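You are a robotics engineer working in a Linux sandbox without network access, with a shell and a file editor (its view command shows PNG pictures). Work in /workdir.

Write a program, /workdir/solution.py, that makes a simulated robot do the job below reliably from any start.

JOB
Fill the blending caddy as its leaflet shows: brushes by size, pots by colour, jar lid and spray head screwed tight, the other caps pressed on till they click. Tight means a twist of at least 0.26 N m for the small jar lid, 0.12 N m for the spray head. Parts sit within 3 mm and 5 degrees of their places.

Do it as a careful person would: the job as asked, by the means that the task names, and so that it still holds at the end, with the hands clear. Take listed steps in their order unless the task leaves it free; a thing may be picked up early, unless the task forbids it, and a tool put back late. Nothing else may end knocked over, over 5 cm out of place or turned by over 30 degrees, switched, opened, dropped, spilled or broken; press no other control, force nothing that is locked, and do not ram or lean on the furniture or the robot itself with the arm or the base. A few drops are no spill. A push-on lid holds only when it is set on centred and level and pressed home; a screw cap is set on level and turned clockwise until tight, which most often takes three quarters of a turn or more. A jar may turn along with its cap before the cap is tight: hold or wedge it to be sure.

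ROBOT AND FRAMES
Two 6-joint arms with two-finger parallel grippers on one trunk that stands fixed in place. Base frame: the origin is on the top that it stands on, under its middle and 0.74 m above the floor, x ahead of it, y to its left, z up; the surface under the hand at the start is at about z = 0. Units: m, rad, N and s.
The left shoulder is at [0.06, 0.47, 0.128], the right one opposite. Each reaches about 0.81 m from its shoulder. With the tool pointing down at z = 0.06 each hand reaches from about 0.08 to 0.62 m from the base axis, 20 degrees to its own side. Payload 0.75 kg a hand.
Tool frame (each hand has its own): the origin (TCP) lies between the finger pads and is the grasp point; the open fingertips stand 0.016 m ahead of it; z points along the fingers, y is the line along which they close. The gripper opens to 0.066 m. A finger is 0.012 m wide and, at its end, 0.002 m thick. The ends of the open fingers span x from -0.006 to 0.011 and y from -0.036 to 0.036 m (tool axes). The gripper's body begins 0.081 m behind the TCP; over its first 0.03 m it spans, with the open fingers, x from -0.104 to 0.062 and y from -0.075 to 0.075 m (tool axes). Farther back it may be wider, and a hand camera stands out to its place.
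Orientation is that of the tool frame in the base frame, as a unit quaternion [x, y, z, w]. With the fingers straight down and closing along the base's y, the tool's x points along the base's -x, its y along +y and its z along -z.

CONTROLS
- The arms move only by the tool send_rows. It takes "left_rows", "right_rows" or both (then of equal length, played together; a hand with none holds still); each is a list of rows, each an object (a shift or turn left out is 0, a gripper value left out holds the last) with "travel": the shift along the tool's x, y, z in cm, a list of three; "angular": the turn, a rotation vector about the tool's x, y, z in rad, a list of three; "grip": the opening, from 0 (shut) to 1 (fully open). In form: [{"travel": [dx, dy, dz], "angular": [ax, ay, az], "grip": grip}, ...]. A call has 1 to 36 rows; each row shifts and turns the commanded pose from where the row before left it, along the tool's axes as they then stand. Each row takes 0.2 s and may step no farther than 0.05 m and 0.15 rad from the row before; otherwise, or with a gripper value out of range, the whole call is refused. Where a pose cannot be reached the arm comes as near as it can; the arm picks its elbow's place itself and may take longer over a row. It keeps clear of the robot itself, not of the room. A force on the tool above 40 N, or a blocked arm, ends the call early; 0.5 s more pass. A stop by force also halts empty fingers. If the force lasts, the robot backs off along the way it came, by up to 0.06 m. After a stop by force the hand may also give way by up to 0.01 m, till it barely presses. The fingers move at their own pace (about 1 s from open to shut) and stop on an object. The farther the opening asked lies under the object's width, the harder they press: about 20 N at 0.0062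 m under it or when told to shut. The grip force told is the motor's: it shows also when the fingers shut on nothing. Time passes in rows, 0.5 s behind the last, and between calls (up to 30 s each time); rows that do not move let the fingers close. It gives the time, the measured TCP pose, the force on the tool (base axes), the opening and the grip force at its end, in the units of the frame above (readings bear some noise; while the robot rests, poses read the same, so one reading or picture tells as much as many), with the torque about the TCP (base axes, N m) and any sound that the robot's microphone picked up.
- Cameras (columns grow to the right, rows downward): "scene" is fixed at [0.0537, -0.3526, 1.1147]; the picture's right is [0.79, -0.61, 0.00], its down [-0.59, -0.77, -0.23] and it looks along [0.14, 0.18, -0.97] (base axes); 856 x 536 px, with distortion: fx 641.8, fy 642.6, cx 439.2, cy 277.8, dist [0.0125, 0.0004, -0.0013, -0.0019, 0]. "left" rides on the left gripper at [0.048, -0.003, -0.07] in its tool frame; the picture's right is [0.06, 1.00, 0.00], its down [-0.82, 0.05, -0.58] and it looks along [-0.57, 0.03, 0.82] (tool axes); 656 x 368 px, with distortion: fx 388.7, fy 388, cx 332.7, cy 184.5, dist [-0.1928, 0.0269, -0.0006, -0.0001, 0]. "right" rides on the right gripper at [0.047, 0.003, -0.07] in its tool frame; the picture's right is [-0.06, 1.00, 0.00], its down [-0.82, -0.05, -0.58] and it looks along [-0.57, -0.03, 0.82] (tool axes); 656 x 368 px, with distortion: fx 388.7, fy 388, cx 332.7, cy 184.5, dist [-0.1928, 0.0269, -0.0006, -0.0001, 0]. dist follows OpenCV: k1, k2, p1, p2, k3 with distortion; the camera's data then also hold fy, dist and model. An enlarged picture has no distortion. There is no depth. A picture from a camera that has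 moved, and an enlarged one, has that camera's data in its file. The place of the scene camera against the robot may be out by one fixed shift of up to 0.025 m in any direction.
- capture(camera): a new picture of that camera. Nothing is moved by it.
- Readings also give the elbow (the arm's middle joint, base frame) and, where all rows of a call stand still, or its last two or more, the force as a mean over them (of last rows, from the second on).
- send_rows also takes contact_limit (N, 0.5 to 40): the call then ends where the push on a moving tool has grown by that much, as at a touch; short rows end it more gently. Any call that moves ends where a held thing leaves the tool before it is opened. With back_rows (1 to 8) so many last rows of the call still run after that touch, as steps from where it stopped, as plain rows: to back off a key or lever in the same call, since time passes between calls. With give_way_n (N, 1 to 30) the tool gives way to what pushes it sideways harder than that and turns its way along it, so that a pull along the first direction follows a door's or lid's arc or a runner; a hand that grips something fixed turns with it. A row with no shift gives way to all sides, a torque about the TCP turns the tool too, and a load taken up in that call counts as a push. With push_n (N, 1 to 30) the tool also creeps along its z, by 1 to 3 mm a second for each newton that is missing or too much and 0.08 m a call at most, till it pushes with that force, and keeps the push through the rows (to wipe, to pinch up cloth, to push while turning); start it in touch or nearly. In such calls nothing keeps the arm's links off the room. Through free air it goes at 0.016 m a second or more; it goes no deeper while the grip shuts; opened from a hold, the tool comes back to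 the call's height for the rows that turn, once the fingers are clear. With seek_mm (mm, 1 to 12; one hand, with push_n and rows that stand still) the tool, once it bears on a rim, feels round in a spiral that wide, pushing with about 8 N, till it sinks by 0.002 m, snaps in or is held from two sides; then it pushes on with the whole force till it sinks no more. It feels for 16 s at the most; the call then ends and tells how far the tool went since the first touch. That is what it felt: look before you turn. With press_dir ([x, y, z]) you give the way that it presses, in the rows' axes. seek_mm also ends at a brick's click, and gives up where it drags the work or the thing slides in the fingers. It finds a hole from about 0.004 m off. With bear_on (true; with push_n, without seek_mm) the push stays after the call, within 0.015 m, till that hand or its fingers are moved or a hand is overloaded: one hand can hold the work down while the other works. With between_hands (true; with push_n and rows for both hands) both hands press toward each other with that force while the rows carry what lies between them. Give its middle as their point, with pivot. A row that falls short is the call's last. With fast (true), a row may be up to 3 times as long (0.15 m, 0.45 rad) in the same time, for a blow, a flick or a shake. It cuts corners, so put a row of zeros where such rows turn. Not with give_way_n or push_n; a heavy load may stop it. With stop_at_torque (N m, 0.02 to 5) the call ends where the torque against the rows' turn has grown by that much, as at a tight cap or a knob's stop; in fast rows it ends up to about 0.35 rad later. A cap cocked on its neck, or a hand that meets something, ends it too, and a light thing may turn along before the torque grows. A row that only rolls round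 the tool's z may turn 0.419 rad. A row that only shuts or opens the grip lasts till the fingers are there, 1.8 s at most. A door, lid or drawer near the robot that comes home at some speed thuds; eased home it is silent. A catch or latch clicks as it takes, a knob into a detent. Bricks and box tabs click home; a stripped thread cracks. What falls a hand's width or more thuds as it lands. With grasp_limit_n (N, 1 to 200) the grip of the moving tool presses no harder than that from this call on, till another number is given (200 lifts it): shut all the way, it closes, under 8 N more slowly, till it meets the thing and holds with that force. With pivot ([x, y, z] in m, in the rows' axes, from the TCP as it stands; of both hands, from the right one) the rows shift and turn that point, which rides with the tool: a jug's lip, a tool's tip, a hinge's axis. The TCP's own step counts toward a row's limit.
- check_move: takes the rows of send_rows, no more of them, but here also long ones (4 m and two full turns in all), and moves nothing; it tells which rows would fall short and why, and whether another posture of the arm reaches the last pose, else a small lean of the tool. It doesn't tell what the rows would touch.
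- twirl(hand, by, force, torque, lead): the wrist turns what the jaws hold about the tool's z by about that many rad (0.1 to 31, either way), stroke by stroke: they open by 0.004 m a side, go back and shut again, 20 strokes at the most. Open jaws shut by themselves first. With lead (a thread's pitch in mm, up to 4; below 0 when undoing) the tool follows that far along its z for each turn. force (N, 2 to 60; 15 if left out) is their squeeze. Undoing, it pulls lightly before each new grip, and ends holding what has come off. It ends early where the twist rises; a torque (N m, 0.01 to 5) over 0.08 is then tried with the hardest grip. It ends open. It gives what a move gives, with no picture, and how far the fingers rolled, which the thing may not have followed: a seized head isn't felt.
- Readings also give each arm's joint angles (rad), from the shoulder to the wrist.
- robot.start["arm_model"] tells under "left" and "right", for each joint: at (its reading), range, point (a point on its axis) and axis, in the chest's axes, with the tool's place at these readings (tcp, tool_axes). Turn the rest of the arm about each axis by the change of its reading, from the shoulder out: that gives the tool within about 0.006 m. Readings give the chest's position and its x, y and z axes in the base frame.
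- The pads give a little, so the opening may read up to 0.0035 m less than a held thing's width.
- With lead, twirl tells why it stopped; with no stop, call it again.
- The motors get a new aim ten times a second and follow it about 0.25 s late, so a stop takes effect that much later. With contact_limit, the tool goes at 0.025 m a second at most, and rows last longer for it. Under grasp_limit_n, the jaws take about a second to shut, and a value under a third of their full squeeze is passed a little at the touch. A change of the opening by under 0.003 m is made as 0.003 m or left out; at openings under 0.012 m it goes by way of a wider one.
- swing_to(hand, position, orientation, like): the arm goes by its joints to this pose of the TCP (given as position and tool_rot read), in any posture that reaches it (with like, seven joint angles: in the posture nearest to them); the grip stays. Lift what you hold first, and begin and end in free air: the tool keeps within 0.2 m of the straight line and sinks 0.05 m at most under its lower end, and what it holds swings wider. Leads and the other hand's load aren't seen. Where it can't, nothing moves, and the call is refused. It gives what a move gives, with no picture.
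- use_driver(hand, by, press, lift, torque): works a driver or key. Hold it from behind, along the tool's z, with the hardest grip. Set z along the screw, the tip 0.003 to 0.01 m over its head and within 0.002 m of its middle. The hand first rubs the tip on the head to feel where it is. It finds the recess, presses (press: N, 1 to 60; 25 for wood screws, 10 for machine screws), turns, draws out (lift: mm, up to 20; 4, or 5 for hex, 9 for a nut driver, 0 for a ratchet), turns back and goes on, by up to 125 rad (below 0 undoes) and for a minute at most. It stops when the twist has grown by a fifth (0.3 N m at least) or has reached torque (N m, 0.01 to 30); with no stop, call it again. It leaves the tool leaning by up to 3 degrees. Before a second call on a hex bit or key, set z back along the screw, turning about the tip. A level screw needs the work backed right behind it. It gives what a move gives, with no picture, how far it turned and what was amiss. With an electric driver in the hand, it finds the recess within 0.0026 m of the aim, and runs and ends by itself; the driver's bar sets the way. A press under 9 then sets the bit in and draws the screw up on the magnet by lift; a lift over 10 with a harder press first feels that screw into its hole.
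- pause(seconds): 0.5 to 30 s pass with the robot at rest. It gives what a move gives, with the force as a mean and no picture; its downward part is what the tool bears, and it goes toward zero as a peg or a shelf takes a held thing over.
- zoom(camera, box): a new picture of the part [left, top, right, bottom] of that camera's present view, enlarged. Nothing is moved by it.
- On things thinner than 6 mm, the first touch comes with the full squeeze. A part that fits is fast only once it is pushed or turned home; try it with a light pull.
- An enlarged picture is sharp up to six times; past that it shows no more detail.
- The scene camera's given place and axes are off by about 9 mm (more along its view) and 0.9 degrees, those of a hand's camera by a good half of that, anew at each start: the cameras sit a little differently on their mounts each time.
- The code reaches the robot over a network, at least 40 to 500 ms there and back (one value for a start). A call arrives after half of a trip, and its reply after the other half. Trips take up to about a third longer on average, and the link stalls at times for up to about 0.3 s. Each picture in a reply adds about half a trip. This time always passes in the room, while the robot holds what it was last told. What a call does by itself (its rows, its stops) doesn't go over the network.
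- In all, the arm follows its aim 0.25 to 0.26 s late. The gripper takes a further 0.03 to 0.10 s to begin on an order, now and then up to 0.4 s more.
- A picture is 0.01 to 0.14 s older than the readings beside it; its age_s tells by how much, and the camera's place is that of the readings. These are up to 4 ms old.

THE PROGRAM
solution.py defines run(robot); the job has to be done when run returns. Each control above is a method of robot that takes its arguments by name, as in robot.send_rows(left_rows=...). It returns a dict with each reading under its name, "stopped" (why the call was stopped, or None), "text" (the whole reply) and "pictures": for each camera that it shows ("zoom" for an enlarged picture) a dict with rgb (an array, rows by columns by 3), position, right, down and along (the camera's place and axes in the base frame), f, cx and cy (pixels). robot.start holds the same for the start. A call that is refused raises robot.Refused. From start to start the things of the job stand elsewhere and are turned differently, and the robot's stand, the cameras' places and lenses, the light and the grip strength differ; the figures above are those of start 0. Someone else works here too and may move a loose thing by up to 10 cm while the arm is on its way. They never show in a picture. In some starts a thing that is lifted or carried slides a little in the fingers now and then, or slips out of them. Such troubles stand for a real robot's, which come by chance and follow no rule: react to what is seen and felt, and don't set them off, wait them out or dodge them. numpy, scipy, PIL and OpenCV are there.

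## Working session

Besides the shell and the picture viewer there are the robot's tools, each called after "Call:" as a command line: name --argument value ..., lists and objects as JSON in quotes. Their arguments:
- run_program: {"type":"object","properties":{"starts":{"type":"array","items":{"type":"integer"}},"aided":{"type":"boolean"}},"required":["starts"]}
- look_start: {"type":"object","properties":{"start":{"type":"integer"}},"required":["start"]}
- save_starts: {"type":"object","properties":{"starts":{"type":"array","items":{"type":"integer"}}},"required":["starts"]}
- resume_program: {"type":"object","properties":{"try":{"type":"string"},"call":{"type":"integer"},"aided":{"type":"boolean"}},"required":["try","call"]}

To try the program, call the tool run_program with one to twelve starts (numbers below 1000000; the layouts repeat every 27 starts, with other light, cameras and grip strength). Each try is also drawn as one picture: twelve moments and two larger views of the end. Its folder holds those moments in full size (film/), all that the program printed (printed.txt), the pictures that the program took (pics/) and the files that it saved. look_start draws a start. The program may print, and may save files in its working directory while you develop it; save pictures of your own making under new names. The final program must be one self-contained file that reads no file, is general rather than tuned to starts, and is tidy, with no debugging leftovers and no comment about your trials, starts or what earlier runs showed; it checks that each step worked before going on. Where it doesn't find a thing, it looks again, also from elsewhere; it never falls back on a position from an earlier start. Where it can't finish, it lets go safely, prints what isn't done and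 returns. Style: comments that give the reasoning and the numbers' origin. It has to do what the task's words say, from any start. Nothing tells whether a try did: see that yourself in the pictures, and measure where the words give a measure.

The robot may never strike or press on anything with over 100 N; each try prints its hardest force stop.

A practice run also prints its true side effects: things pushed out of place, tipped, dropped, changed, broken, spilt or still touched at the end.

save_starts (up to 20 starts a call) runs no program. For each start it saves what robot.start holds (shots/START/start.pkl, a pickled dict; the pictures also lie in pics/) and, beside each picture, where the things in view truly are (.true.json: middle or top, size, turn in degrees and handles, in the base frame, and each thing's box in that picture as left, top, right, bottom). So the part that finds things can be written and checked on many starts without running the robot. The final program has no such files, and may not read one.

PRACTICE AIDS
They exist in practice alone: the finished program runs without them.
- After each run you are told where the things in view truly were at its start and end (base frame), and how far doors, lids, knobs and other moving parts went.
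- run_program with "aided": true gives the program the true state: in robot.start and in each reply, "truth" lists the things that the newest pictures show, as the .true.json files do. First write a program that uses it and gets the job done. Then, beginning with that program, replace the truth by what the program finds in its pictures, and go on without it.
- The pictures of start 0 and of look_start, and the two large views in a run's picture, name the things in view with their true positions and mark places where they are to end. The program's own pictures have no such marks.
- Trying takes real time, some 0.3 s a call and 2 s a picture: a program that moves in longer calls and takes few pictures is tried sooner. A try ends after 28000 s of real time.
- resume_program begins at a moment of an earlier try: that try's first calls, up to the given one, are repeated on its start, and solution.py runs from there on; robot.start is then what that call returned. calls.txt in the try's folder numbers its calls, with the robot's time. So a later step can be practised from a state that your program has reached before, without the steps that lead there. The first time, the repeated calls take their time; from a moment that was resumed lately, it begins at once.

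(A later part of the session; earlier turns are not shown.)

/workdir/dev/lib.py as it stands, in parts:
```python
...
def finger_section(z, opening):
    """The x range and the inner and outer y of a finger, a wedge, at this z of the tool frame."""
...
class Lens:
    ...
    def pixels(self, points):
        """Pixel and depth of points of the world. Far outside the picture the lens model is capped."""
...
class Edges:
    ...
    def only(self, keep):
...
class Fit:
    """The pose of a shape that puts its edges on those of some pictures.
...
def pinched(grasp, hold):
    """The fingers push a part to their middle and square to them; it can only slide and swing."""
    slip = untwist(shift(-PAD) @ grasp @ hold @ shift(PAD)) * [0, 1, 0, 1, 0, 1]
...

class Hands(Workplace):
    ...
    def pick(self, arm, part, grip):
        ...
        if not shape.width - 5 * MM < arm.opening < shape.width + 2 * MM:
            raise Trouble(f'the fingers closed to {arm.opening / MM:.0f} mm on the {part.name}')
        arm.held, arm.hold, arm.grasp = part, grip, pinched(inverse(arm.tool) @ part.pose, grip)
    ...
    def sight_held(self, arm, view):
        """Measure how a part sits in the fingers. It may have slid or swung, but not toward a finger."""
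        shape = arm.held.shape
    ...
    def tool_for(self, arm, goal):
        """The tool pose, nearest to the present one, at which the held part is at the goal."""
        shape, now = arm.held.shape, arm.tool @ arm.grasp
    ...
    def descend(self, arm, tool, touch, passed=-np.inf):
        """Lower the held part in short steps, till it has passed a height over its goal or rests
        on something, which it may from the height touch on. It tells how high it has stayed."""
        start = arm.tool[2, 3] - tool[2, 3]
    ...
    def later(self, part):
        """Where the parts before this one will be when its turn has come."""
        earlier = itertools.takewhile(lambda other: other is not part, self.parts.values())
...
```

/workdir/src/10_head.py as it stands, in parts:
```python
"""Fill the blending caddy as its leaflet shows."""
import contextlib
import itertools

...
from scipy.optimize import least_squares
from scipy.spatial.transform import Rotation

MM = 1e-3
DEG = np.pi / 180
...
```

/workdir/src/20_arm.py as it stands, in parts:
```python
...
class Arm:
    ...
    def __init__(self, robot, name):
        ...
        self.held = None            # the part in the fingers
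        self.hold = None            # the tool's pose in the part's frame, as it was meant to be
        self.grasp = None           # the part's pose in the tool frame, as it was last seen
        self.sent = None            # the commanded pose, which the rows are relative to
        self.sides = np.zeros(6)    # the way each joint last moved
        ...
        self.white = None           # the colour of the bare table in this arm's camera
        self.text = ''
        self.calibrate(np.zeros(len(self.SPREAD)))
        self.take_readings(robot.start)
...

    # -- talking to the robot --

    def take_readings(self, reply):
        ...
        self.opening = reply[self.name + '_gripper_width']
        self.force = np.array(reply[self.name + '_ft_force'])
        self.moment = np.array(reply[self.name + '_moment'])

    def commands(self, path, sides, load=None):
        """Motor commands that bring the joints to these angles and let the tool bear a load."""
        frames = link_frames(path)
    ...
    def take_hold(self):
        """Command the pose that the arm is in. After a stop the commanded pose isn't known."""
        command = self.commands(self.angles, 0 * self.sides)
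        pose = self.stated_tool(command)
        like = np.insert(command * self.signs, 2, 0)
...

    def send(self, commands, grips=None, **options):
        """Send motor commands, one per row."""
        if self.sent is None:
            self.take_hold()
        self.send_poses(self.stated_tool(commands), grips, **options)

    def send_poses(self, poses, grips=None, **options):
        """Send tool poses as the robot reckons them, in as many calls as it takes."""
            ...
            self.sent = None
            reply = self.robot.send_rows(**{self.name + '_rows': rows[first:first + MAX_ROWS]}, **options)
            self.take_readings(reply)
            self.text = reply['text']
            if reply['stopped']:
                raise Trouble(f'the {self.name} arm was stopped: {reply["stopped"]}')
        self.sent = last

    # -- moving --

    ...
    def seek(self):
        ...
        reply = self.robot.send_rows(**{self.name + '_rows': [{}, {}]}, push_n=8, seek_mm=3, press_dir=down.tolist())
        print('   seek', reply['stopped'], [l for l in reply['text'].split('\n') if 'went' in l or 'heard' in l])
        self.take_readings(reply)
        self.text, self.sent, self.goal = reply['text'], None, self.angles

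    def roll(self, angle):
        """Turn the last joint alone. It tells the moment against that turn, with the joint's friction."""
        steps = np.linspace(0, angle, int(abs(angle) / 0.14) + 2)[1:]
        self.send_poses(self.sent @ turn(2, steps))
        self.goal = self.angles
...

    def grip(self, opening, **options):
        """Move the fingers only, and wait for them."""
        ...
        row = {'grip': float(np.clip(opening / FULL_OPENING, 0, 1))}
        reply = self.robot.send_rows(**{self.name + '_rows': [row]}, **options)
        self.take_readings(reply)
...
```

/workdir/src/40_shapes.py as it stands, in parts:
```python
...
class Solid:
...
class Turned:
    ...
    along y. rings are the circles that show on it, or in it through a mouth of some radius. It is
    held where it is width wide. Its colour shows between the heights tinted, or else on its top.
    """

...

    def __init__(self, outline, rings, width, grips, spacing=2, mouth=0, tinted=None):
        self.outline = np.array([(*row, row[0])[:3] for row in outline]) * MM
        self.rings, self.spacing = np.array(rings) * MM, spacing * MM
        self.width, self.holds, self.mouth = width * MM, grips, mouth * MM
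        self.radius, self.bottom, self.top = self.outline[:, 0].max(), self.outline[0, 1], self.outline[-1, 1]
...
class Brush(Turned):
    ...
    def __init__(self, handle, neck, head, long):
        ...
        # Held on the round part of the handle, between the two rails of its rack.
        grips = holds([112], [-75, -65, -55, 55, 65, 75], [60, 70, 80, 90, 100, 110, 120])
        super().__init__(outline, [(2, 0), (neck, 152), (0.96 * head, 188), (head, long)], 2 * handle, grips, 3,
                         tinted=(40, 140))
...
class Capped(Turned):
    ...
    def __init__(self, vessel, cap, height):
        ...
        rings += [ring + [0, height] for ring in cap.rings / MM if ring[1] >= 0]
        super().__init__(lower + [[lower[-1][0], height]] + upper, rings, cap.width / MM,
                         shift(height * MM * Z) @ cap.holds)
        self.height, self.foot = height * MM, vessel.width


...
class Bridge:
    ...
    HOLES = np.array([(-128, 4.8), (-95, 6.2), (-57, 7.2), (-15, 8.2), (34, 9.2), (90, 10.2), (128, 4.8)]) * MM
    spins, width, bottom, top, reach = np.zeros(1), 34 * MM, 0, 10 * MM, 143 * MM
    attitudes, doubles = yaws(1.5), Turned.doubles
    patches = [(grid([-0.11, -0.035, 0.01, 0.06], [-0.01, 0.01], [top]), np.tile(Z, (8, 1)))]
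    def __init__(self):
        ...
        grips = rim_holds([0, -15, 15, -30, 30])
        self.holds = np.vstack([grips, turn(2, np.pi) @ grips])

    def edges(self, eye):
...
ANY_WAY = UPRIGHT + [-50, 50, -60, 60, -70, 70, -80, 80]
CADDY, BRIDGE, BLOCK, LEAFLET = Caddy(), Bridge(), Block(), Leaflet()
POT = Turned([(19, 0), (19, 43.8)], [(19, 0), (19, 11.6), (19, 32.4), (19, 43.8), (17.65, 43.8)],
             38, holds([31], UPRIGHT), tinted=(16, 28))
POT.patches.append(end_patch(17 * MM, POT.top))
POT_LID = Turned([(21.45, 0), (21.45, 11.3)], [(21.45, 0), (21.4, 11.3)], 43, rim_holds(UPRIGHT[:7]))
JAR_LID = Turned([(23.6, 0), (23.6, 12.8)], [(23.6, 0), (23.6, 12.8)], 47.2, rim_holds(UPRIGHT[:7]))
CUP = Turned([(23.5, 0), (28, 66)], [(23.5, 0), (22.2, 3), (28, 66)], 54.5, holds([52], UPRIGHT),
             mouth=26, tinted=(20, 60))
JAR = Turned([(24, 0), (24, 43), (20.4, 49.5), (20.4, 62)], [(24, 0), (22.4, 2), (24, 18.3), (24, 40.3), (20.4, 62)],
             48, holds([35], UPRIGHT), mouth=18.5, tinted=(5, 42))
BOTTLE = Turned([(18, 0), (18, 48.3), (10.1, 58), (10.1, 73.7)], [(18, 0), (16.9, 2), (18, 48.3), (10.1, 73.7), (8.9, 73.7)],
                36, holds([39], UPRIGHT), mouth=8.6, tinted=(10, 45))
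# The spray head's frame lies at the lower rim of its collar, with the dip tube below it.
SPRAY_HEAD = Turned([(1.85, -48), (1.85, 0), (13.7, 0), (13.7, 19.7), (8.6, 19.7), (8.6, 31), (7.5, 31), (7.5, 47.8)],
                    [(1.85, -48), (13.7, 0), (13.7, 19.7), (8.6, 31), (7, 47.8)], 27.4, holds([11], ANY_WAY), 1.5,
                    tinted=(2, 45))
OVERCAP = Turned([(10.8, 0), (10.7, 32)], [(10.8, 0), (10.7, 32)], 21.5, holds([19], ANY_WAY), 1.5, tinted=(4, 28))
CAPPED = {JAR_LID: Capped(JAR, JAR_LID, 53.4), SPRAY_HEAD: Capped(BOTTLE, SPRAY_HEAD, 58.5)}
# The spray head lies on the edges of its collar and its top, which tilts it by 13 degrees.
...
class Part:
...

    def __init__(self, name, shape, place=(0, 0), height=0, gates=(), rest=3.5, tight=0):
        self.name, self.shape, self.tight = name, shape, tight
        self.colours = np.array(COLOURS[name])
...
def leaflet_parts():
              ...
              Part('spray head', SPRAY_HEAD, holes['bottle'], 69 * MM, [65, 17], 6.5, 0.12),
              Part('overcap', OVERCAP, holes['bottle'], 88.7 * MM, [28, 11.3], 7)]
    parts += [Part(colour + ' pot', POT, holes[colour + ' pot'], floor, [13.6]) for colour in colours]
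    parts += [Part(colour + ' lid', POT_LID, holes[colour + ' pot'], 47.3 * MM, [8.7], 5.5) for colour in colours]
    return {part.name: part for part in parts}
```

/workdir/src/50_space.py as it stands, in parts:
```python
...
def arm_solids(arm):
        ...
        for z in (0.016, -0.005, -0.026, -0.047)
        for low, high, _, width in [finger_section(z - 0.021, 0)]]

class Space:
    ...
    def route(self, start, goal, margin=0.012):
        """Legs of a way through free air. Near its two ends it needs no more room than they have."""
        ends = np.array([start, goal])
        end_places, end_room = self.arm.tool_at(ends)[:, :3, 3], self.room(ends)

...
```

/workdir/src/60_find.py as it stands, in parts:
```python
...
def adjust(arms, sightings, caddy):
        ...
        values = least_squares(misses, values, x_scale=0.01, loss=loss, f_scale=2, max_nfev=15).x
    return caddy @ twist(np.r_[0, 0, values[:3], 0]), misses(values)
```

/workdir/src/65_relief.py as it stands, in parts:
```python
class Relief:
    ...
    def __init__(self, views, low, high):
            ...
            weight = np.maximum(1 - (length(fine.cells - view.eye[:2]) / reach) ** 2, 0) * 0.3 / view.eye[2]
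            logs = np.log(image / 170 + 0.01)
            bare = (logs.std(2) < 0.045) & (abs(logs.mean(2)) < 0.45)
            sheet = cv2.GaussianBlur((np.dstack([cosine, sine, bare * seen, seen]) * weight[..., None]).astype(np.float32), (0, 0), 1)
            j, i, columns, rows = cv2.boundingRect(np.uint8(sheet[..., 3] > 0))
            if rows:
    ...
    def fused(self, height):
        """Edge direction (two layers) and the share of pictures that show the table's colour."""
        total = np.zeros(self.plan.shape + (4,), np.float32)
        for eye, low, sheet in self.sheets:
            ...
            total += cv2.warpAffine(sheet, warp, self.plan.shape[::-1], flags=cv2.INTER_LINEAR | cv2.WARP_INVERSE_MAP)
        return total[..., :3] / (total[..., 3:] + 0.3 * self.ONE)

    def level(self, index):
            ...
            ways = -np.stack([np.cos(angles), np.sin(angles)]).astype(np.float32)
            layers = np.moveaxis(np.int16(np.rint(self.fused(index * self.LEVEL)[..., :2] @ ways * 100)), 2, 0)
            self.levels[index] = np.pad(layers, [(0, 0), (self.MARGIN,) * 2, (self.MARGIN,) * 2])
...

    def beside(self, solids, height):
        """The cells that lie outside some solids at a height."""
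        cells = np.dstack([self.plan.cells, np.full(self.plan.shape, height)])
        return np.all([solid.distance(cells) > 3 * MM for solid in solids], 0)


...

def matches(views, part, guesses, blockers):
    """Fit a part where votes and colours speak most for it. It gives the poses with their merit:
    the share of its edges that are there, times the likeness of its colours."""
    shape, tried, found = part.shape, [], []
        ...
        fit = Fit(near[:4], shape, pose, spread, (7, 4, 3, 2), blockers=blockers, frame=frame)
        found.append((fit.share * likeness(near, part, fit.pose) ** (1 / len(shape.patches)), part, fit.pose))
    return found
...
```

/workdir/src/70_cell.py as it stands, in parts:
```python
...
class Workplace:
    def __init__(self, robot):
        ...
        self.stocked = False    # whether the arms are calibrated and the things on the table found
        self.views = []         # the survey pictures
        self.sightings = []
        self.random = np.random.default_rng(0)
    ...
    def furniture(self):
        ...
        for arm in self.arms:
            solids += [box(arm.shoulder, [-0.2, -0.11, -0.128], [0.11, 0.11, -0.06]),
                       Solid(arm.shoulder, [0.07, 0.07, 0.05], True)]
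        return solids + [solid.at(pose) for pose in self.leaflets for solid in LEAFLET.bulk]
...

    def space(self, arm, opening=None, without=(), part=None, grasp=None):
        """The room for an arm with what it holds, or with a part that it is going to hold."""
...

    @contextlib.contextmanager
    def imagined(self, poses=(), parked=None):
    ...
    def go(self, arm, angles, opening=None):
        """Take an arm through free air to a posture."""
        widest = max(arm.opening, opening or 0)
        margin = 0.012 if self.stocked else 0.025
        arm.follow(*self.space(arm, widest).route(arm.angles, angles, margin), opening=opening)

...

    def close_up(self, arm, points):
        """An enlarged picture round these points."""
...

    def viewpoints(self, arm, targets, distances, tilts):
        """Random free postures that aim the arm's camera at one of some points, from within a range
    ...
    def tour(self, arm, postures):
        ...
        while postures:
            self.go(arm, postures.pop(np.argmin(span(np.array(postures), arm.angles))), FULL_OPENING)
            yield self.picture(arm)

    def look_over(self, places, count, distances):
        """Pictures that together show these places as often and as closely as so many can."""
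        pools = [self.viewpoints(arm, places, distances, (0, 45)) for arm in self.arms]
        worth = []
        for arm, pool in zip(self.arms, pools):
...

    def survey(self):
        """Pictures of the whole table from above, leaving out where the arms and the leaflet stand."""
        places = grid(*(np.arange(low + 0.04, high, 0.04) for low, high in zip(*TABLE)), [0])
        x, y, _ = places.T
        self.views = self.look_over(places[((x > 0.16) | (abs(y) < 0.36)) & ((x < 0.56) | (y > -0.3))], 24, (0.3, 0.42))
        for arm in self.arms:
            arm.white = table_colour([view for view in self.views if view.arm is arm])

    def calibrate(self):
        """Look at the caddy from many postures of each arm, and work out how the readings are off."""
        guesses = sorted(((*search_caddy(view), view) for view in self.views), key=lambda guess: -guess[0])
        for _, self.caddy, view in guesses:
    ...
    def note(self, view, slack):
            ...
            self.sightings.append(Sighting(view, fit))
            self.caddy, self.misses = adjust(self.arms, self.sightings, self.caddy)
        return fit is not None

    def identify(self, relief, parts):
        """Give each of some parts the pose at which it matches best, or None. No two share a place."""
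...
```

```bash
cd /workdir; cp -r src tmp/src_c7a; cat > src/80_hands.py <<'E'
# ------------------------------------------------------------------------------------------------
# Choosing how to hold a part and where to put it meanwhile
# ------------------------------------------------------------------------------------------------

BACK_OFF = 55 * MM          # from here the hand camera shows a part whole, between the open fingers
LIFT = 35 * MM              # how far a part is raised over what it stood on or in, before it travels
GAPS = 7 * MM, 3.5 * MM     # between each open finger and the part: as a rule, and in tight places
EASY = 4                    # the merit of an access with some 5 mm of room, well within reach


class Hold:
    """How an arm holds a part: the tool's pose in the part's frame (while planning, a stack of
    them), the width between the pads, and how far the fingers open for it."""

    def __init__(self, arm, pose, width, gap, cost=0):
        self.arm, self.pose, self.width, self.gap, self.cost = arm, pose, width, gap, cost
        self.opening = min(width + 2 * gap, FULL_OPENING)

    def at(self, pose):
        return Hold(self.arm, pose, self.width, self.gap)


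class Move:
    """A hold that suits both ends of a part's way, with the merit of each and the arm's ease at the goal."""

    def __init__(self, hold, take, leave, ease):
        self.hold, self.take, self.leave, self.ease = hold, take, leave, ease


class Planner(Workplace):

    def seat_of(self, part):
        return self.caddy @ part.seat

    def over_seat(self, part, pose):
        return length((pose - self.seat_of(part))[:2, 3]) < 4 * MM and pose[2, 2] > 0.99

    def lift_for(self, part, pose):
        """How far straight up a part has to go from a pose: out of its seat, or out of the block."""
        return LIFT + (part.gates[0] if self.over_seat(part, pose) else -part.shape.bottom * max(pose[2, 2], 0))

    def later(self, part):
        """Where the parts before this one will be when its turn has come."""
        earlier = itertools.takewhile(lambda other: other is not part, self.parts.values())
        return {other: self.seat_of(other) for other in earlier if not other.seated}

    def access(self, part, hold, pose):
        """How good it is to take or leave a part at a pose (under 0: impossible), for each of its
        spins, and the postures there: backed off along the fingers, at the part, and raised."""
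        arm, lift = hold.arm, self.lift_for(part, pose)
        tools = pose @ turn(2, part.shape.spins) @ hold.pose[..., None, :, :]
        stations = np.stack([tools @ shift(-BACK_OFF * Z), tools @ shift(-BACK_OFF / 2 * Z), tools,
                             shift(lift / 2 * Z) @ tools, shift(lift * Z) @ tools], -3)
        angles = arm.angles_for(stations)
        angles[~(abs(np.diff(angles, axis=-2)).max((-2, -1)) < 0.45)] = np.nan
        with self.imagined(parked=self.other(arm)):
            space = Space(arm, self.obstacles(arm, part), hold.opening)
        room = space.room(angles[..., 2, :], floor=False)
        room[room > MM] = space.room(angles[room > MM], floor=False).min(-1)
        lean = np.arccos(np.clip(-tools[..., 2, 2], -1, 1))
        off_centre = length(spot(hold.pose, PAD)[..., None, :2])
        merit = (2 + np.minimum(room / 0.012, 1) + np.minimum(room / 0.004, 1) + arm.ease(angles).min(-1)
                 - 0.5 * lean ** 2 - off_centre / 0.08 - hold.cost)
        return np.where(room > MM, merit, -9), angles[..., ::2, :]

    def takes(self, part, seating=False):
        """The holds in which a part can be taken from where it is, each with its access. Only a
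        shape's first kind of hold is firm enough for seating it."""
        found = []
        for arm, (kind, (poses, width)) in itertools.product(self.arms, enumerate(part.shape.holds[:1 if seating else None])):
            for gap in GAPS:
                hold = Hold(arm, poses, width, gap, 0.6 * (kind > 0) + 0.5 * (gap < GAPS[0]))
                merit, angles = self.access(part, hold, part.pose)
                usable = merit.max(1) > 0
                if usable.any():
                    hold.pose = poses[usable]
                    found.append((hold, merit[usable], angles[usable]))
        return found

    def best_take(self, part):
        return max([merit.max() for _, merit, _ in self.takes(part)], default=0)

    def plan(self, part, takes, goal):
        """The best move of a part to a goal in one of these holds, or None."""
        ranked = []
        for hold, take, here in takes:
            arm = hold.arm
            leave, there = self.access(part, hold, goal)
            worth = leave
            if part.tight and self.over_seat(part, goal):
                # A screw cap needs room to be turned both ways from there.
                stroke = sum(np.cumprod([np.roll(leave > 0, way * step, 1) for step in (1, 2, 3, 4)], 0).sum(0)
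                             for way in (-1, 1))
                worth = np.where((leave > 0) & (stroke > 1), leave + 0.4 * stroke, -9)
            # A hold is worth more if the camera sees the part's lower end in it, and looks down.
            arm.lens.pose = arm.mount
            rows = arm.lens.pixels(spot(inverse(hold.pose), part.shape.bottom * Z))[0][:, 1]
            sight = 1.5 * (abs(rows / arm.lens.size[1] - 0.5) < 0.45) - 0.5 * (hold.pose @ arm.mount)[:, 2, 2]
            merit = (take[:, :, None] + worth[:, None] + sight[:, None, None] - 0.3 * span(here[:, :, None, 0], arm.angles)
                     - 0.8 * span(here[:, :, None, 2], there[:, None, :, 2]))
            merit = np.where((take[:, :, None] > 0) & (worth[:, None] > 0), merit, 0)
            for which, first, second in zip(*np.unravel_index(np.argsort(-merit, None)[:3], merit.shape)):
                if merit[which, first, second] > 0:
                    move = Move(hold.at(turn(2, part.shape.spins[first]) @ hold.pose[which]), take[which, first],
                                leave[which, second], arm.ease(there[which, second, 1]))
                    ranked.append((merit[which, first, second], move, here[which, first, 2], there[which, second, 2]))
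        for _, move, start, end in sorted(ranked, key=lambda one: -one[0])[:4]:
            arm = move.hold.arm
            with self.imagined(parked=self.other(arm)), contextlib.suppress(Trouble):
                self.laden_space(part, move.hold, inverse(move.hold.pose), part.pose).route(start, end)
                return move
        return None

    def stopovers(self, part, near):
        """Free places on the table, the most promising first: within easy reach of the right arm,
        which the caddy is nearer to, and of the arm that is near."""
        with self.imagined(self.later(part)):
            solids = self.furniture() + self.things(part)
        solids += self.things(part)
        places = grid(np.arange(0.04, 0.56, 0.01), np.arange(-0.5, 0.2, 0.01), [0])
        free = np.min([solid.distance(places + 0.01 * Z) for solid in solids]
                      + [cKDTree(self.clutter).query(places[:, :2])[0] - 0.01], 0) - part.shape.radius
        tall = np.min([solid.distance(places + 0.15 * Z) for solid in solids], 0)
        right, other = (length(places - arm.shoulder[:3, 3]) for arm in (self.right, near))
        merit = (np.minimum(free, 0.05) + 0.3 * np.minimum(tall, 0.16) - 0.2 * np.maximum(right - 0.5, 0)
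                 - 0.2 * np.maximum(other - 0.52, 0) - np.maximum(0.27 - right, 0))
        merit[free < 0.012 - 0.7 * part.shape.bottom] = -9
        for _ in range(10):
            best = merit.argmax()
            if merit[best] > -9:
                merit[length(places - places[best]) < 0.04] = -9
                yield shift(places[best])

    def plan_relay(self, part):
        """A move to a pose from which a part can be taken to its seat when its turn has come, and that pose."""
        takes, found = self.takes(part), []
        if not takes:
            raise Trouble(f'neither hand can get at the {part.name}')
        near = max(takes, key=lambda take: take[1].max())[0].arm
        for count, place in enumerate(self.stopovers(part, near)):
            for stop in place @ part.shape.rests:
                move = self.plan(part, takes, stop)
                if move is None:
                    continue
                with self.imagined({**self.later(part), part: stop}):
                    onward = self.plan(part, self.takes(part, True), self.seat_of(part))
                if onward is not None:
                    lacking = max(min(EASY, move.take) - move.leave, 0) + max(EASY - onward.take, 0) + max(0.5 - onward.ease, 0)
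                    found.append((lacking, move, stop))
                    if not lacking:
                        return move, stop
            if found and count >= 2:
                break
        if not found:
            raise Trouble(f'there is no way to bring the {part.name} within reach')
        return min(found, key=lambda one: one[0])[1:]


# ------------------------------------------------------------------------------------------------
# Taking a part and putting it down
# ------------------------------------------------------------------------------------------------

RESTING = 3.3 * MM      # a hand that lags this far behind its command presses with some 5 N


def pinched(grasp, hold):
    """The fingers push a part to their middle and square to them; it can only slide and swing."""
    slip = untwist(shift(-PAD) @ grasp @ hold @ shift(PAD)) * [0, 1, 0, 1, 0, 1]
    return shift(PAD) @ twist(slip) @ shift(-PAD) @ inverse(hold)


class Hands(Planner):

    def sight_part(self, view, part):
        """Measure a part afresh. It rests on something, so its height and tilt are nearly known."""
        shape = part.shape
        frame, spread = resting_freedom(shape, part.pose)
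        slides = np.arange(-12, 13, 1.5) * MM
        yaws = [0] if part.pose[2, 2] > 0.99 and shape is not BRIDGE else slides[::2] / shape.reach
        fit = fit_around([view], shape, part.pose, frame, grid([0], [0], yaws, slides, slides, [0]), spread,
                         self.blockers(part))
        if merit_of(fit, [view], part) < 0.2:
            raise Trouble(f'the {part.name} is not where it was')
        return fit.pose

    def take(self, part, hold):
        """Look at a part from close by, and shut the fingers on it."""
        arm = hold.arm
        if len(part.shape.spins) > 2:
            # A round part has no front, so its y may as well be the line that the fingers close along.
            spin = turn(2, heading(hold.pose[:3, 1]) - np.pi / 2)
            part.pose, hold = part.pose @ spin, hold.at(inverse(spin) @ hold.pose)
        self.park(self.other(arm))
        self.go(arm, arm.angles_for(part.pose @ hold.pose @ shift(-BACK_OFF * Z)), hold.opening)
        part.pose, arm.hold = self.sight_part(self.picture(arm), part), hold
        tool = part.pose @ hold.pose
        arm.follow(arm.line(tool @ shift(-0.03 * Z), tool @ shift(-9 * MM * Z)), speed=0.7)
        for back in (6, 3, 0, 0, 0):
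            arm.guide(tool @ shift(-back * MM * Z))
            if not back and length((arm.tool - tool)[:3, 3]) < 1.3 * MM:
                break
        arm.grip(0)
        if not arm.holds_its_width():
            raise Trouble(f'the fingers closed to {arm.opening / MM:.0f} mm on the {part.name}')
        arm.held, arm.grasp = part, pinched(inverse(arm.tool) @ part.pose, hold.pose)
        arm.first_grasp, part.pose, part.seated = arm.grasp, None, False
        return arm

    def lift(self, arm):
        arm.follow(arm.line(shift(self.lift_for(arm.held, arm.tool @ arm.grasp) * Z) @ arm.tool), speed=0.6)

    def sight_held(self, arm, view):
        """Measure how a part sits in the fingers. It may have slid or swung, but not toward a finger."""
        shape = arm.held.shape
        if shape is OVERCAP:
            shape = Squeezed(shape, min((arm.opening + 0.5 * MM) / arm.hold.width, 1))
        slides = np.arange(-9, 10, 1.5) * MM
        fit = fit_around([view], shape, view.tool @ arm.first_grasp, view.tool @ shift(PAD),
                         grid([0], np.arange(-24, 25, 2) * DEG, [0], slides, [0], slides),
                         [0.02, 0.04, 0.015, MM, 0.4 * MM, MM])
        arm.grasp = inverse(view.tool) @ fit.pose

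    def sight_caddy(self, arm, view):
        """The caddy as seen from where the hand is, which also takes out what calibration left.
        A picture that shows little of it is good for this place only."""
        fit = Fit([view], CADDY, self.caddy, [1e-4, 1e-4, 0.004, 1.2 * MM, 1.2 * MM, 0.4 * MM], (6, 4, 3, 2),
                  blockers=self.blockers() + [solid.corners for solid in arm.cargo()], frame=shift(view.tool[:3, 3] * [1, 1, 0]))
        if fit.count > 35:
            self.move_caddy(fit.pose)
        return fit.pose if fit.count > 15 else self.caddy

    def tool_for(self, arm, goal):
        """The tool pose, nearest to the present one, at which the held part is at the goal."""
        shape, now = arm.held.shape, arm.tool @ arm.grasp
        if len(shape.spins) > 2:
            goal = shift(goal[:3, 3] - now[:3, 3]) @ about(now[:3, 3], swing(now[:3, 2], goal[:3, 2])) @ now
        else:
            goals = goal @ turn(2, shape.spins)
            goal = goals[np.argmax(goals[:, :3, 0] @ now[:3, 0])]
        return goal @ inverse(arm.grasp)

    def carry(self, arm, goal):
        """Bring the held part over its goal."""
        merit, angles = self.access(arm.held, arm.hold.at(inverse(arm.grasp)), goal)
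        if merit.max() < 0:
            merit, angles = self.access(arm.held, arm.hold, goal)
        if merit.max() < 0:
            raise Trouble(f'the {arm.held.name} cannot be put down as it is held')
        worth = merit + (0.4 * strokes(merit) if arm.held.tight else 0) - 0.8 * span(angles[:, 2], arm.angles)
        self.go(arm, angles[np.argmax(np.where(merit > 0, worth, -99)), 2])

    def descend(self, arm, tool, touch, passed=-np.inf):
        """Lower the held part in short steps, till it has passed a height over its goal or rests
        on something, which it may from the height touch on. It tells how high it has stayed."""
        start = arm.tool[2, 3] - tool[2, 3]
        if start > touch + 12 * MM:
            start = touch + 8 * MM
            arm.follow(arm.line(shift(start * Z) @ tool), speed=0.5, free=False)
        for height in np.arange(start - 2 * MM, min(start, touch) - 24 * MM, -2 * MM):
            lag = arm.guide(shift(height * Z) @ tool, touching=height < touch)
            if height + lag < passed:
                break
            if height < touch and lag > RESTING:
                arm.guide(shift((height + lag) * Z) @ tool, touching=True)
                break
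        return height + lag

    def release(self, arm, pose):
        """Leave the held part at a pose, and back off along the fingers."""
        arm.grip(arm.hold.opening)
        arm.held.pose, arm.held = pose, None
        arm.follow(arm.line(arm.tool @ shift(-BACK_OFF * Z)), speed=0.7)

    def put_down(self, arm, stop):
        self.carry(arm, stop)
        self.sight_held(arm, self.picture(arm))
        self.descend(arm, self.tool_for(arm, stop), 2 * MM, -2 * MM)
        self.release(arm, stop)

    def relay(self, part, move, stop):
        arm = self.take(part, move.hold)
        self.lift(arm)
        self.put_down(arm, stop)

    def fetch(self, part):
        """Take a part in a hold that it can be seated in, by way of a stopover if need be. With the
        arm nearly stretched, its aim scatters too much for the caddy's holes."""
        move = self.plan(part, self.takes(part, True), self.seat_of(part))
        if move is None or move.ease < 0.5:
            try:
                relay = self.plan_relay(part)
            except Trouble:
                if move is None:
                    raise
            else:
                self.relay(part, *relay)
                move = self.plan(part, self.takes(part, True), self.seat_of(part))
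        if move is None:
            raise Trouble(f'the {part.name} cannot be brought to its place')
        return self.take(part, move.hold)
E
python3 - <<'E'
p='src/80_hands.py'; s=open(p).read()
s=s.replace('''            worth = leave
            if part.tight and self.over_seat(part, goal):
                # A screw cap needs room to be turned both ways from there.
                stroke = sum(np.cumprod([np.roll(leave > 0, way * step, 1) for step in (1, 2, 3, 4)], 0).sum(0)
                             for way in (-1, 1))
                worth = np.where((leave > 0) & (stroke > 1), leave + 0.4 * stroke, -9)
''','''            worth = with_stroke(leave) if part.tight and self.over_seat(part, goal) else leave
''')
s=s.replace('''class Planner(Workplace):
''','''def with_stroke(merit):
    """The merit of each spin for a screw cap, which needs room to be turned from there."""
    stroke = sum(np.cumprod([np.roll(merit > 0, way * step, -1) for step in (1, 2, 3, 4)], 0).sum(0) for way in (-1, 1))
    return np.where((merit > 0) & (stroke > 1), merit + 0.4 * stroke, -9)


class Planner(Workplace):
''')
s=s.replace('''        worth = merit + (0.4 * strokes(merit) if arm.held.tight else 0) - 0.8 * span(angles[:, 2], arm.angles)
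        self.go(arm, angles[np.argmax(np.where(merit > 0, worth, -99)), 2])
''','''        worth = np.maximum(merit, with_stroke(merit)) if arm.held.tight else merit
        self.go(arm, angles[np.argmax(np.where(merit > 0, worth - 0.8 * span(angles[:, 2], arm.angles), -99)), 2])
''')
open(p,'w').write(s)

p='src/10_head.py'; s=open(p).read()
s=s.replace("from scipy.spatial.transform","from scipy.spatial import cKDTree\nfrom scipy.spatial.transform").replace("import contextlib\n","import collections\nimport contextlib\n")
open(p,'w').write(s)

p='src/20_arm.py'; s=open(p).read()
s=s.replace('''        self.hold = None            # the tool's pose in the part's frame, as it was meant to be
        self.grasp = None           # the part's pose in the tool frame, as it was last seen
''','''        self.hold = None            # how it was meant to be held
        self.first_grasp = None     # its pose in the tool frame when it was taken
        self.grasp = None           # and when it was last seen
''')
s=s.replace("        self.text = ''\n","        self.heard = ''             # the sounds since this was last cleared\n")
s=s.replace('''        self.force = np.array(reply[self.name + '_ft_force'])
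        self.moment = np.array(reply[self.name + '_moment'])
''','''        self.moment = np.array(reply[self.name + '_moment'])
        self.heard += ' '.join(line for line in reply['text'].split('\\n') if line.startswith('heard'))
''')
s=s.replace("            self.text = reply['text']\n","").replace("        self.text = reply['text']\n","")
s=s.replace('''        print('   seek', reply['stopped'], [l for l in reply['text'].split('\\n') if 'went' in l or 'heard' in l])\n''','')
s=s.replace("self.text, self.sent, self.goal = reply['text'], None, self.angles","self.sent, self.goal = None, self.angles")
s=s.replace('''    # -- talking to the robot --
''','''    def cargo(self):
        return [] if self.held is None else [solid.at(self.tool @ self.grasp) for solid in self.held.shape.bulk]

    def holds_its_width(self):
        """The pads give, so that the opening reads up to 3.5 mm less than the part is wide."""
        return max(self.hold.width - 5 * MM, 0.8 * MM) < self.opening < self.hold.width + 2 * MM

    # -- talking to the robot --
''')
s=s.replace('''        command = self.commands(self.angles, 0 * self.sides)
''','''        self.goal, self.trim = self.angles, np.zeros(6)
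        command = self.commands(self.angles, 0 * self.sides)
''') if False else s
s=s.replace('''        steps = np.linspace(0, angle, int(abs(angle) / 0.14) + 2)[1:]
''','''        if self.sent is None:
            self.take_hold()
        steps = np.linspace(0, angle, int(abs(angle) / 0.14) + 2)[1:]
''')
s=s.replace('''        if reply['stopped']:
            self.sent = None

''','''        if reply['stopped']:
            self.sent = None


''')
s=s.replace("def grip(self, opening, **options):","def grip(self, opening):").replace("[row]}, **options)","[row]})")
s=s.replace("def send(self, commands, grips=None, **options):","def send(self, commands, grips=None):").replace("grips, **options)","grips)").replace("def send_poses(self, poses, grips=None, **options):","def send_poses(self, poses, grips=None):").replace("MAX_ROWS]}, **options)","MAX_ROWS]})")
open(p,'w').write(s)

p='src/40_shapes.py'; s=open(p).read()
s=s.replace('''It is
    held where it is width wide. Its colour''','''grips
    lists its kinds of holds: tool poses, and its width there. Its colour''')
s=s.replace("def __init__(self, outline, rings, width, grips, spacing=2","def __init__(self, outline, rings, grips, spacing=2")
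s=s.replace("self.width, self.holds, self.mouth = width * MM, grips, mouth * MM","self.holds, self.mouth = [(poses, width * MM) for poses, width in grips], mouth * MM")
s=s.replace("[60, 70, 80, 90, 100, 110, 120])","np.arange(40, 141, 10))").replace("2 * handle, grips, 3,","[(grips, 2 * handle)], 3,")
s=s.replace('''rings, cap.width / MM,
                         shift(height * MM * Z) @ cap.holds)
        self.height, self.foot = height * MM, vessel.width
''','''rings,
                         [(shift(height * MM * Z) @ poses, width / MM) for poses, width in cap.holds[:1]])
        self.height, self.foot = height * MM, 2 * vessel.radius
        self.patches = [(points + self.height * Z, facing) for points, facing in cap.patches] + vessel.patches
''')
s=s.replace("spins, width, bottom, top, reach = np.zeros(1), 34 * MM, 0, 10 * MM, 143 * MM","spins, bottom, top, radius, reach = np.zeros(1), 0, 10 * MM, 143 * MM, 143 * MM")
s=s.replace("attitudes, doubles = yaws(1.5), Turned.doubles","rests, attitudes, doubles = yaws(90), yaws(1.5), Turned.doubles")
s=s.replace("        self.holds = np.vstack([grips, turn(2, np.pi) @ grips])\n","""        grips = np.vstack([shift(x * MM * X) @ grips for x in (0, -20, 20, -40, 40, -55, 55)])
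        self.holds = [(np.vstack([grips, turn(2, np.pi) @ grips]), 34 * MM)]
""")
s=s.replace("38, holds([31], UPRIGHT),","[(holds([31], UPRIGHT), 38)],").replace("43, rim_holds(UPRIGHT[:7]))","[(rim_holds(UPRIGHT[:7]), 43)])").replace("47.2, rim_holds(UPRIGHT[:7]))","[(rim_holds(UPRIGHT[:7]), 47.2)])")
s=s.replace("54.5, holds([52], UPRIGHT),","[(holds([52], UPRIGHT), 54.5)],").replace("48, holds([35], UPRIGHT),","[(holds([35], UPRIGHT), 48)],").replace("36, holds([39], UPRIGHT),","[(holds([39], UPRIGHT), 36)],")
s=s.replace(''' 27.4, holds([11], ANY_WAY), 1.5,
                    tinted''','''
                    [(holds([11], ANY_WAY), 27.4), (holds([11], ACROSS), 27.4), (holds([41], ANY_WAY[9:] + ACROSS[:4]), 15),
                     (holds([-36], ANY_WAY[-2:] + ACROSS), 3.7)], 1.5, tinted''')
s=s.replace("21.5, holds([19], ANY_WAY), 1.5,","\n                 [(holds([19], ANY_WAY), 21.5), (holds([16], ACROSS), 21.5)], 1.5,")
s=s.replace("CADDY, BRIDGE, BLOCK, LEAFLET =","ACROSS = [-90, 90, -100, 100, -110, 110, -120, 120, -130, 130]\nCADDY, BRIDGE, BLOCK, LEAFLET =")
s=s.replace("Capped(BOTTLE, SPRAY_HEAD, 58.5)","Capped(BOTTLE, SPRAY_HEAD, 57)")
s=s.replace("88.7 * MM, [28, 11.3], 7)]","90.6 * MM, [26, 11], 5.5, snaps=True)]").replace("[8.7], 5.5) for colour","[8.7], 5.5, snaps=True) for colour")
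s=s.replace('''rest=3.5, tight=0):
        self.name, self.shape, self.tight = name, shape, tight''','''rest=3.5, tight=0, snaps=False):
        self.name, self.shape, self.tight, self.snaps = name, shape, tight, snaps''')
open(p,'w').write(s)

p='src/50_space.py'; s=open(p).read()
s=s.replace('''        ends = np.array([start, goal])
        end_places''','''        if not self.arm.in_range(goal):
            raise Trouble(f'the {self.arm.name} arm cannot reach there')
        # A joint may have come to rest a little beyond the range that is planned in.
        start = np.clip(start, JOINT_LOW + self.arm.offsets + 1.01 * JOINT_RESERVE, JOINT_HIGH + self.arm.offsets - 1.01 * JOINT_RESERVE)
        ends = np.array([start, goal])
        end_places''')
s=s.replace('''        for low, high, _, width in [finger_section(z - 0.021, 0)]]''','''        for low, high, _, width in [finger_section(z - 0.021, 0)]] + arm.cargo()''')
open(p,'w').write(s)

p='src/65_relief.py'; s=open(p).read()
s=s.replace('''            logs = np.log(image / 170 + 0.01)
            bare = (logs.std(2) < 0.045) & (abs(logs.mean(2)) < 0.45)
''','').replace("[cosine, sine, bare * seen, seen]","[cosine, sine, seen]").replace("sheet[..., 3] > 0","sheet[..., 2] > 0")
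s=s.replace('''"""Edge direction (two layers) and the share of pictures that show the table's colour."""''','''"""The edge directions that the pictures agree on at a height."""''')
s=s.replace("self.plan.shape + (4,)","self.plan.shape + (3,)").replace("total[..., :3] / (total[..., 3:]","total[..., :2] / (total[..., 2:]").replace("self.fused(index * self.LEVEL)[..., :2] @","self.fused(index * self.LEVEL) @")
s=s.replace('''        return np.all([solid.distance(cells) > 3 * MM for solid in solids], 0)
''','''        return np.all([solid.distance(cells) > margin for solid in solids], 0)

    def clutter(self, known):
        """Points on the outlines of low things other than the known ones. Stains are shorter than 20 mm."""
        edges = np.max([length(self.fused(index * self.LEVEL)) for index in range(3)], 0) > 0.3
        edges &= self.beside(known, 5 * MM, 12 * MM)
        _, labels, boxes, _ = cv2.connectedComponentsWithStats(np.uint8(edges))
        return self.plan.cells[edges & (boxes[:, 2:4].max(1) * self.STEP > 0.019)[labels]]
''').replace("def beside(self, solids, height):","def beside(self, solids, height, margin=3 * MM):")
s=s.replace('''def matches(views, part, guesses, blockers):
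    """Fit a part where votes and colours speak most for it. It gives the poses with their merit:
    the share of its edges that are there, times the likeness of its colours."""''','''def merit_of(fit, views, part):
    """The share of a part's edges that are there, times the likeness of its colours. It is 0.3 to
    0.9 for the part itself, and as a rule under 0.25 for anything but another of the parts."""
    return fit.share * likeness(views, part, fit.pose) ** (1 / len(part.colours))


def matches(views, part, guesses, blockers):
    """Fit a part where votes and colours speak most for it. It gives the poses with their merit."""''')
s=s.replace("fit.share * likeness(near, part, fit.pose) ** (1 / len(shape.patches)), part","merit_of(fit, near, part), part")
open(p,'w').write(s)

p='src/70_cell.py'; s=open(p).read()
s=s.replace('''            solids += [box(arm.shoulder, [-0.2, -0.11, -0.128], [0.11, 0.11, -0.06]),
''','''            solids += [box(arm.shoulder, [-0.2, -0.11, -0.128], [0, 0.11, -0.06]),
                       Solid(arm.shoulder @ shift(-0.094 * Z), [0.11, 0.11, 0.034], True),
''')
a=s.index("    def space(self"); b=s.index("    @contextlib")
s=s[:a]+'''    def blockers(self, *without):
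        """What may hide something in a picture. The caddy is too low for that."""
        return [solid.corners for solid in self.things(CADDY, *without)]

    def laden_space(self, part, hold, grasp, pose):
        """The room for an arm with a part in its hand. What is open at the top has to stay upright."""
        cargo = np.vstack([solid.at(grasp).balls() for solid in part.shape.bulk])
        upright = part.shape in (POT, JAR, BOTTLE, CUP, BRIDGE) and pose[2, 2] > 0.9
        return Space(hold.arm, self.obstacles(hold.arm, part), hold.width, cargo, grasp[:3, 2] if upright else None)

    def space(self, arm, opening=0):
        """The room for an arm as it is, or with its fingers opened farther."""
        if arm.held is None:
            return Space(arm, self.obstacles(arm), max(arm.opening, opening))
        return self.laden_space(arm.held, arm.hold, arm.grasp, arm.tool @ arm.grasp)

    def move_caddy(self, pose):
        for part in self.parts.values():
            if part.seated:
                part.pose = pose @ inverse(self.caddy) @ part.pose
        self.caddy = pose

'''+s[b:]
s=s.replace('''        widest = max(arm.opening, opening or 0)
''','').replace("self.space(arm, widest).route","self.space(arm, opening or 0).route")
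a=s.index("    def close_up("); b=s.index("    def viewpoints")
s=s[:a]+s[b:]
s=s.replace('''            self.go(arm, postures.pop(np.argmin(span(np.array(postures), arm.angles))), FULL_OPENING)
            yield self.picture(arm)
''','''            try:
                self.go(arm, postures.pop(np.argmin(span(np.array(postures), arm.angles))), FULL_OPENING)
            except Trouble as trouble:
                print(f'A picture is left out: {trouble}.')
            else:
                yield self.picture(arm)
''')
a=s.index("    def survey(self)"); b=s.index("    def calibrate")
s=s[:a]+'''    def survey(self):
        """Pictures of the whole table from above, leaving out where the arms and the leaflet stand."""
        places = grid(*(np.arange(low + 0.04, high, 0.04) for low, high in zip(*TABLE)), [0])
        x, y, _ = places.T
        return self.look_over(places[((x > 0.16) | (abs(y) < 0.36)) & ((x < 0.56) | (y > -0.3))], 24, (0.3, 0.42))

'''+s[b:]
s=s.replace('''        guesses = sorted(((*search_caddy''','''        self.views = self.survey()
        for arm in self.arms:
            arm.white = table_colour([view for view in self.views if view.arm is arm])
        guesses = sorted(((*search_caddy''')
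s=s.replace("self.caddy, self.misses = adjust(","self.caddy = adjust(")
s=s.replace("        self.views = []         # the survey pictures\n","        self.clutter = None     # points on whatever else lies on the table\n        self.views = []         # the survey pictures\n")
a=s.index("    def identify(")
s=s[:a]+'''    def identify(self, relief, parts, bar=0.25):
        """Give some parts the poses at which they match best; no two share a place. It tells which were found."""
        caddy, others = CADDY.bulk[0].at(self.caddy), self.furniture() + self.things(CADDY, *parts)
        off_caddy = relief.beside([caddy], 5 * MM)
        floors = [(0, off_caddy & relief.beside(others, 5 * MM), 16),
                  (CADDY.TOP, ~off_caddy & relief.beside(others, CADDY.TOP + 5 * MM), 4)]
        guesses = {shape: [guess for height, allowed, count in floors
                           for guess in relief.guesses(shape, shift(height * Z) @ shape.attitudes, allowed, count)]
                   for shape in {part.shape for part in parts}}
        if SPRAY_HEAD in guesses and self.block.pose is not None:
            guesses[SPRAY_HEAD].append((1, self.block.pose @ shift(BLOCK.top * Z)))
        candidates, found = [], []
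        for part in parts:
            unmoved = [] if part.pose is None else [(1, part.pose)]
            candidates += matches(relief.views, part, guesses[part.shape] + unmoved, self.blockers(*parts))
        for merit, part, pose in sorted(candidates, key=lambda match: -match[0]):
            if merit > bar and part not in found:
                solids = [solid.at(pose) for solid in part.shape.bulk]
                if not any(overlap(solids, other.solids()) for other in found):
                    part.pose = pose
                    found.append(part)
        return found

    def take_stock(self):
        """Find the leaflets and all parts in the survey pictures."""
        right, left = find_leaflet(self.views, -0.6, -0.27), find_leaflet(self.views, 0.43, 0.6)
        # The left one is out of the survey's sight if it stands farther left than 0.57 m.
        self.leaflets = (self.leaflets[:2] if right is None else [right]) + [
            shift([0.52, 0.57, 0]) @ turn(1, LEAFLET.LEAN) if left is None else left]
        relief, nearest, self.wall = Relief(self.views, *TABLE), self.wall, TABLE[0][1]
        self.identify(relief, [self.block])
        self.identify(relief, list(self.parts.values()))
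        # The brushes' rack stands against the wall, at least 0.034 m from the last one's middle.
        self.wall = min([nearest] + [spot(part.pose, 0.11 * Z)[1] - 0.03 for part in self.parts.values()
                                     if isinstance(part.shape, Brush) and part.pose is not None])
        self.clutter = relief.clutter(self.things())
        self.stocked = True

    def search(self, part):
        """Look for a part round where it was last, and then all over the table. Its neighbours
        are looked for too: they may have been moved, and must not be mistaken for it."""
        loose = [other for other in self.parts.values() if other is part or not other.seated]
        if part.pose is not None:
            centre = part.pose[:3, 3] * [1, 1, 0] + part.shape.top / 2 * part.pose[:3, 2] * [1, 1, 0]
            places = centre + grid(*[np.linspace(-0.11, 0.11, 7)] * 2, [0])
            relief = Relief(self.look_over(places, 8, (0.25, 0.38)), centre[:2] - 0.16, centre[:2] + 0.16)
            near = [other for other in loose if other.pose is not None and abs(other.pose[:2, 3] - centre[:2]).max() < 0.2]
            if part in self.identify(relief, near, 0.3):
                return
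        if part not in self.identify(Relief(self.survey(), *TABLE), loose):
            raise Trouble(f'the {part.name} is nowhere to be seen')

    def find_mouth(self, part):
        """A lying overcap looks the same both ways round from above; seen along it, its mouth is dark."""
        middle, axis = spot(part.pose, part.shape.top / 2 * Z), part.pose[:3, 2]
        choices = []
        for arm in self.arms:
            pool = self.viewpoints(arm, middle[None], (0.15, 0.3), (25, 55))
            eyes = (arm.tool_at(pool) @ arm.mount)[:, :3, 3]
            rays = middle + np.linspace(0.1, 1, 20)[:, None, None] * (eyes - middle)
            clear = np.all([solid.distance(rays) > 0.01 for solid in self.things(part)], (0, 1))
            worth = abs(unit(eyes - middle) @ axis) + clear - 0.2 * span(pool, arm.angles)
            choices += [(worth.max(), arm, pool[worth.argmax()])] if len(pool) else []
        views = [view for _, arm, posture in sorted(choices, key=lambda one: -one[0])[:1] for view in self.tour(arm, [posture])]
        if views:
            poses = part.pose @ part.shape.doubles
            part.pose = poses[likeness(views, part, poses).argmax()]


'''
open(p,'w').write(s)
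p='src/60_find.py'; s=open(p).read()
s=s.replace("    return caddy @ twist(np.r_[0, 0, values[:3], 0]), misses(values)\n","    misses(values)    # which leaves the arms with the values found\n    return caddy @ twist(np.r_[0, 0, values[:3], 0])\n")
open(p,'w').write(s)
E
grep -n "width" src/90_job.py
```

```text
54:        free = Space(arm, self.obstacles(arm, cap, vessel), cap.shape.width + 10 * MM).room(angles) > 4 * MM
65:            arm.grip(cap.shape.width + 10 * MM)
```

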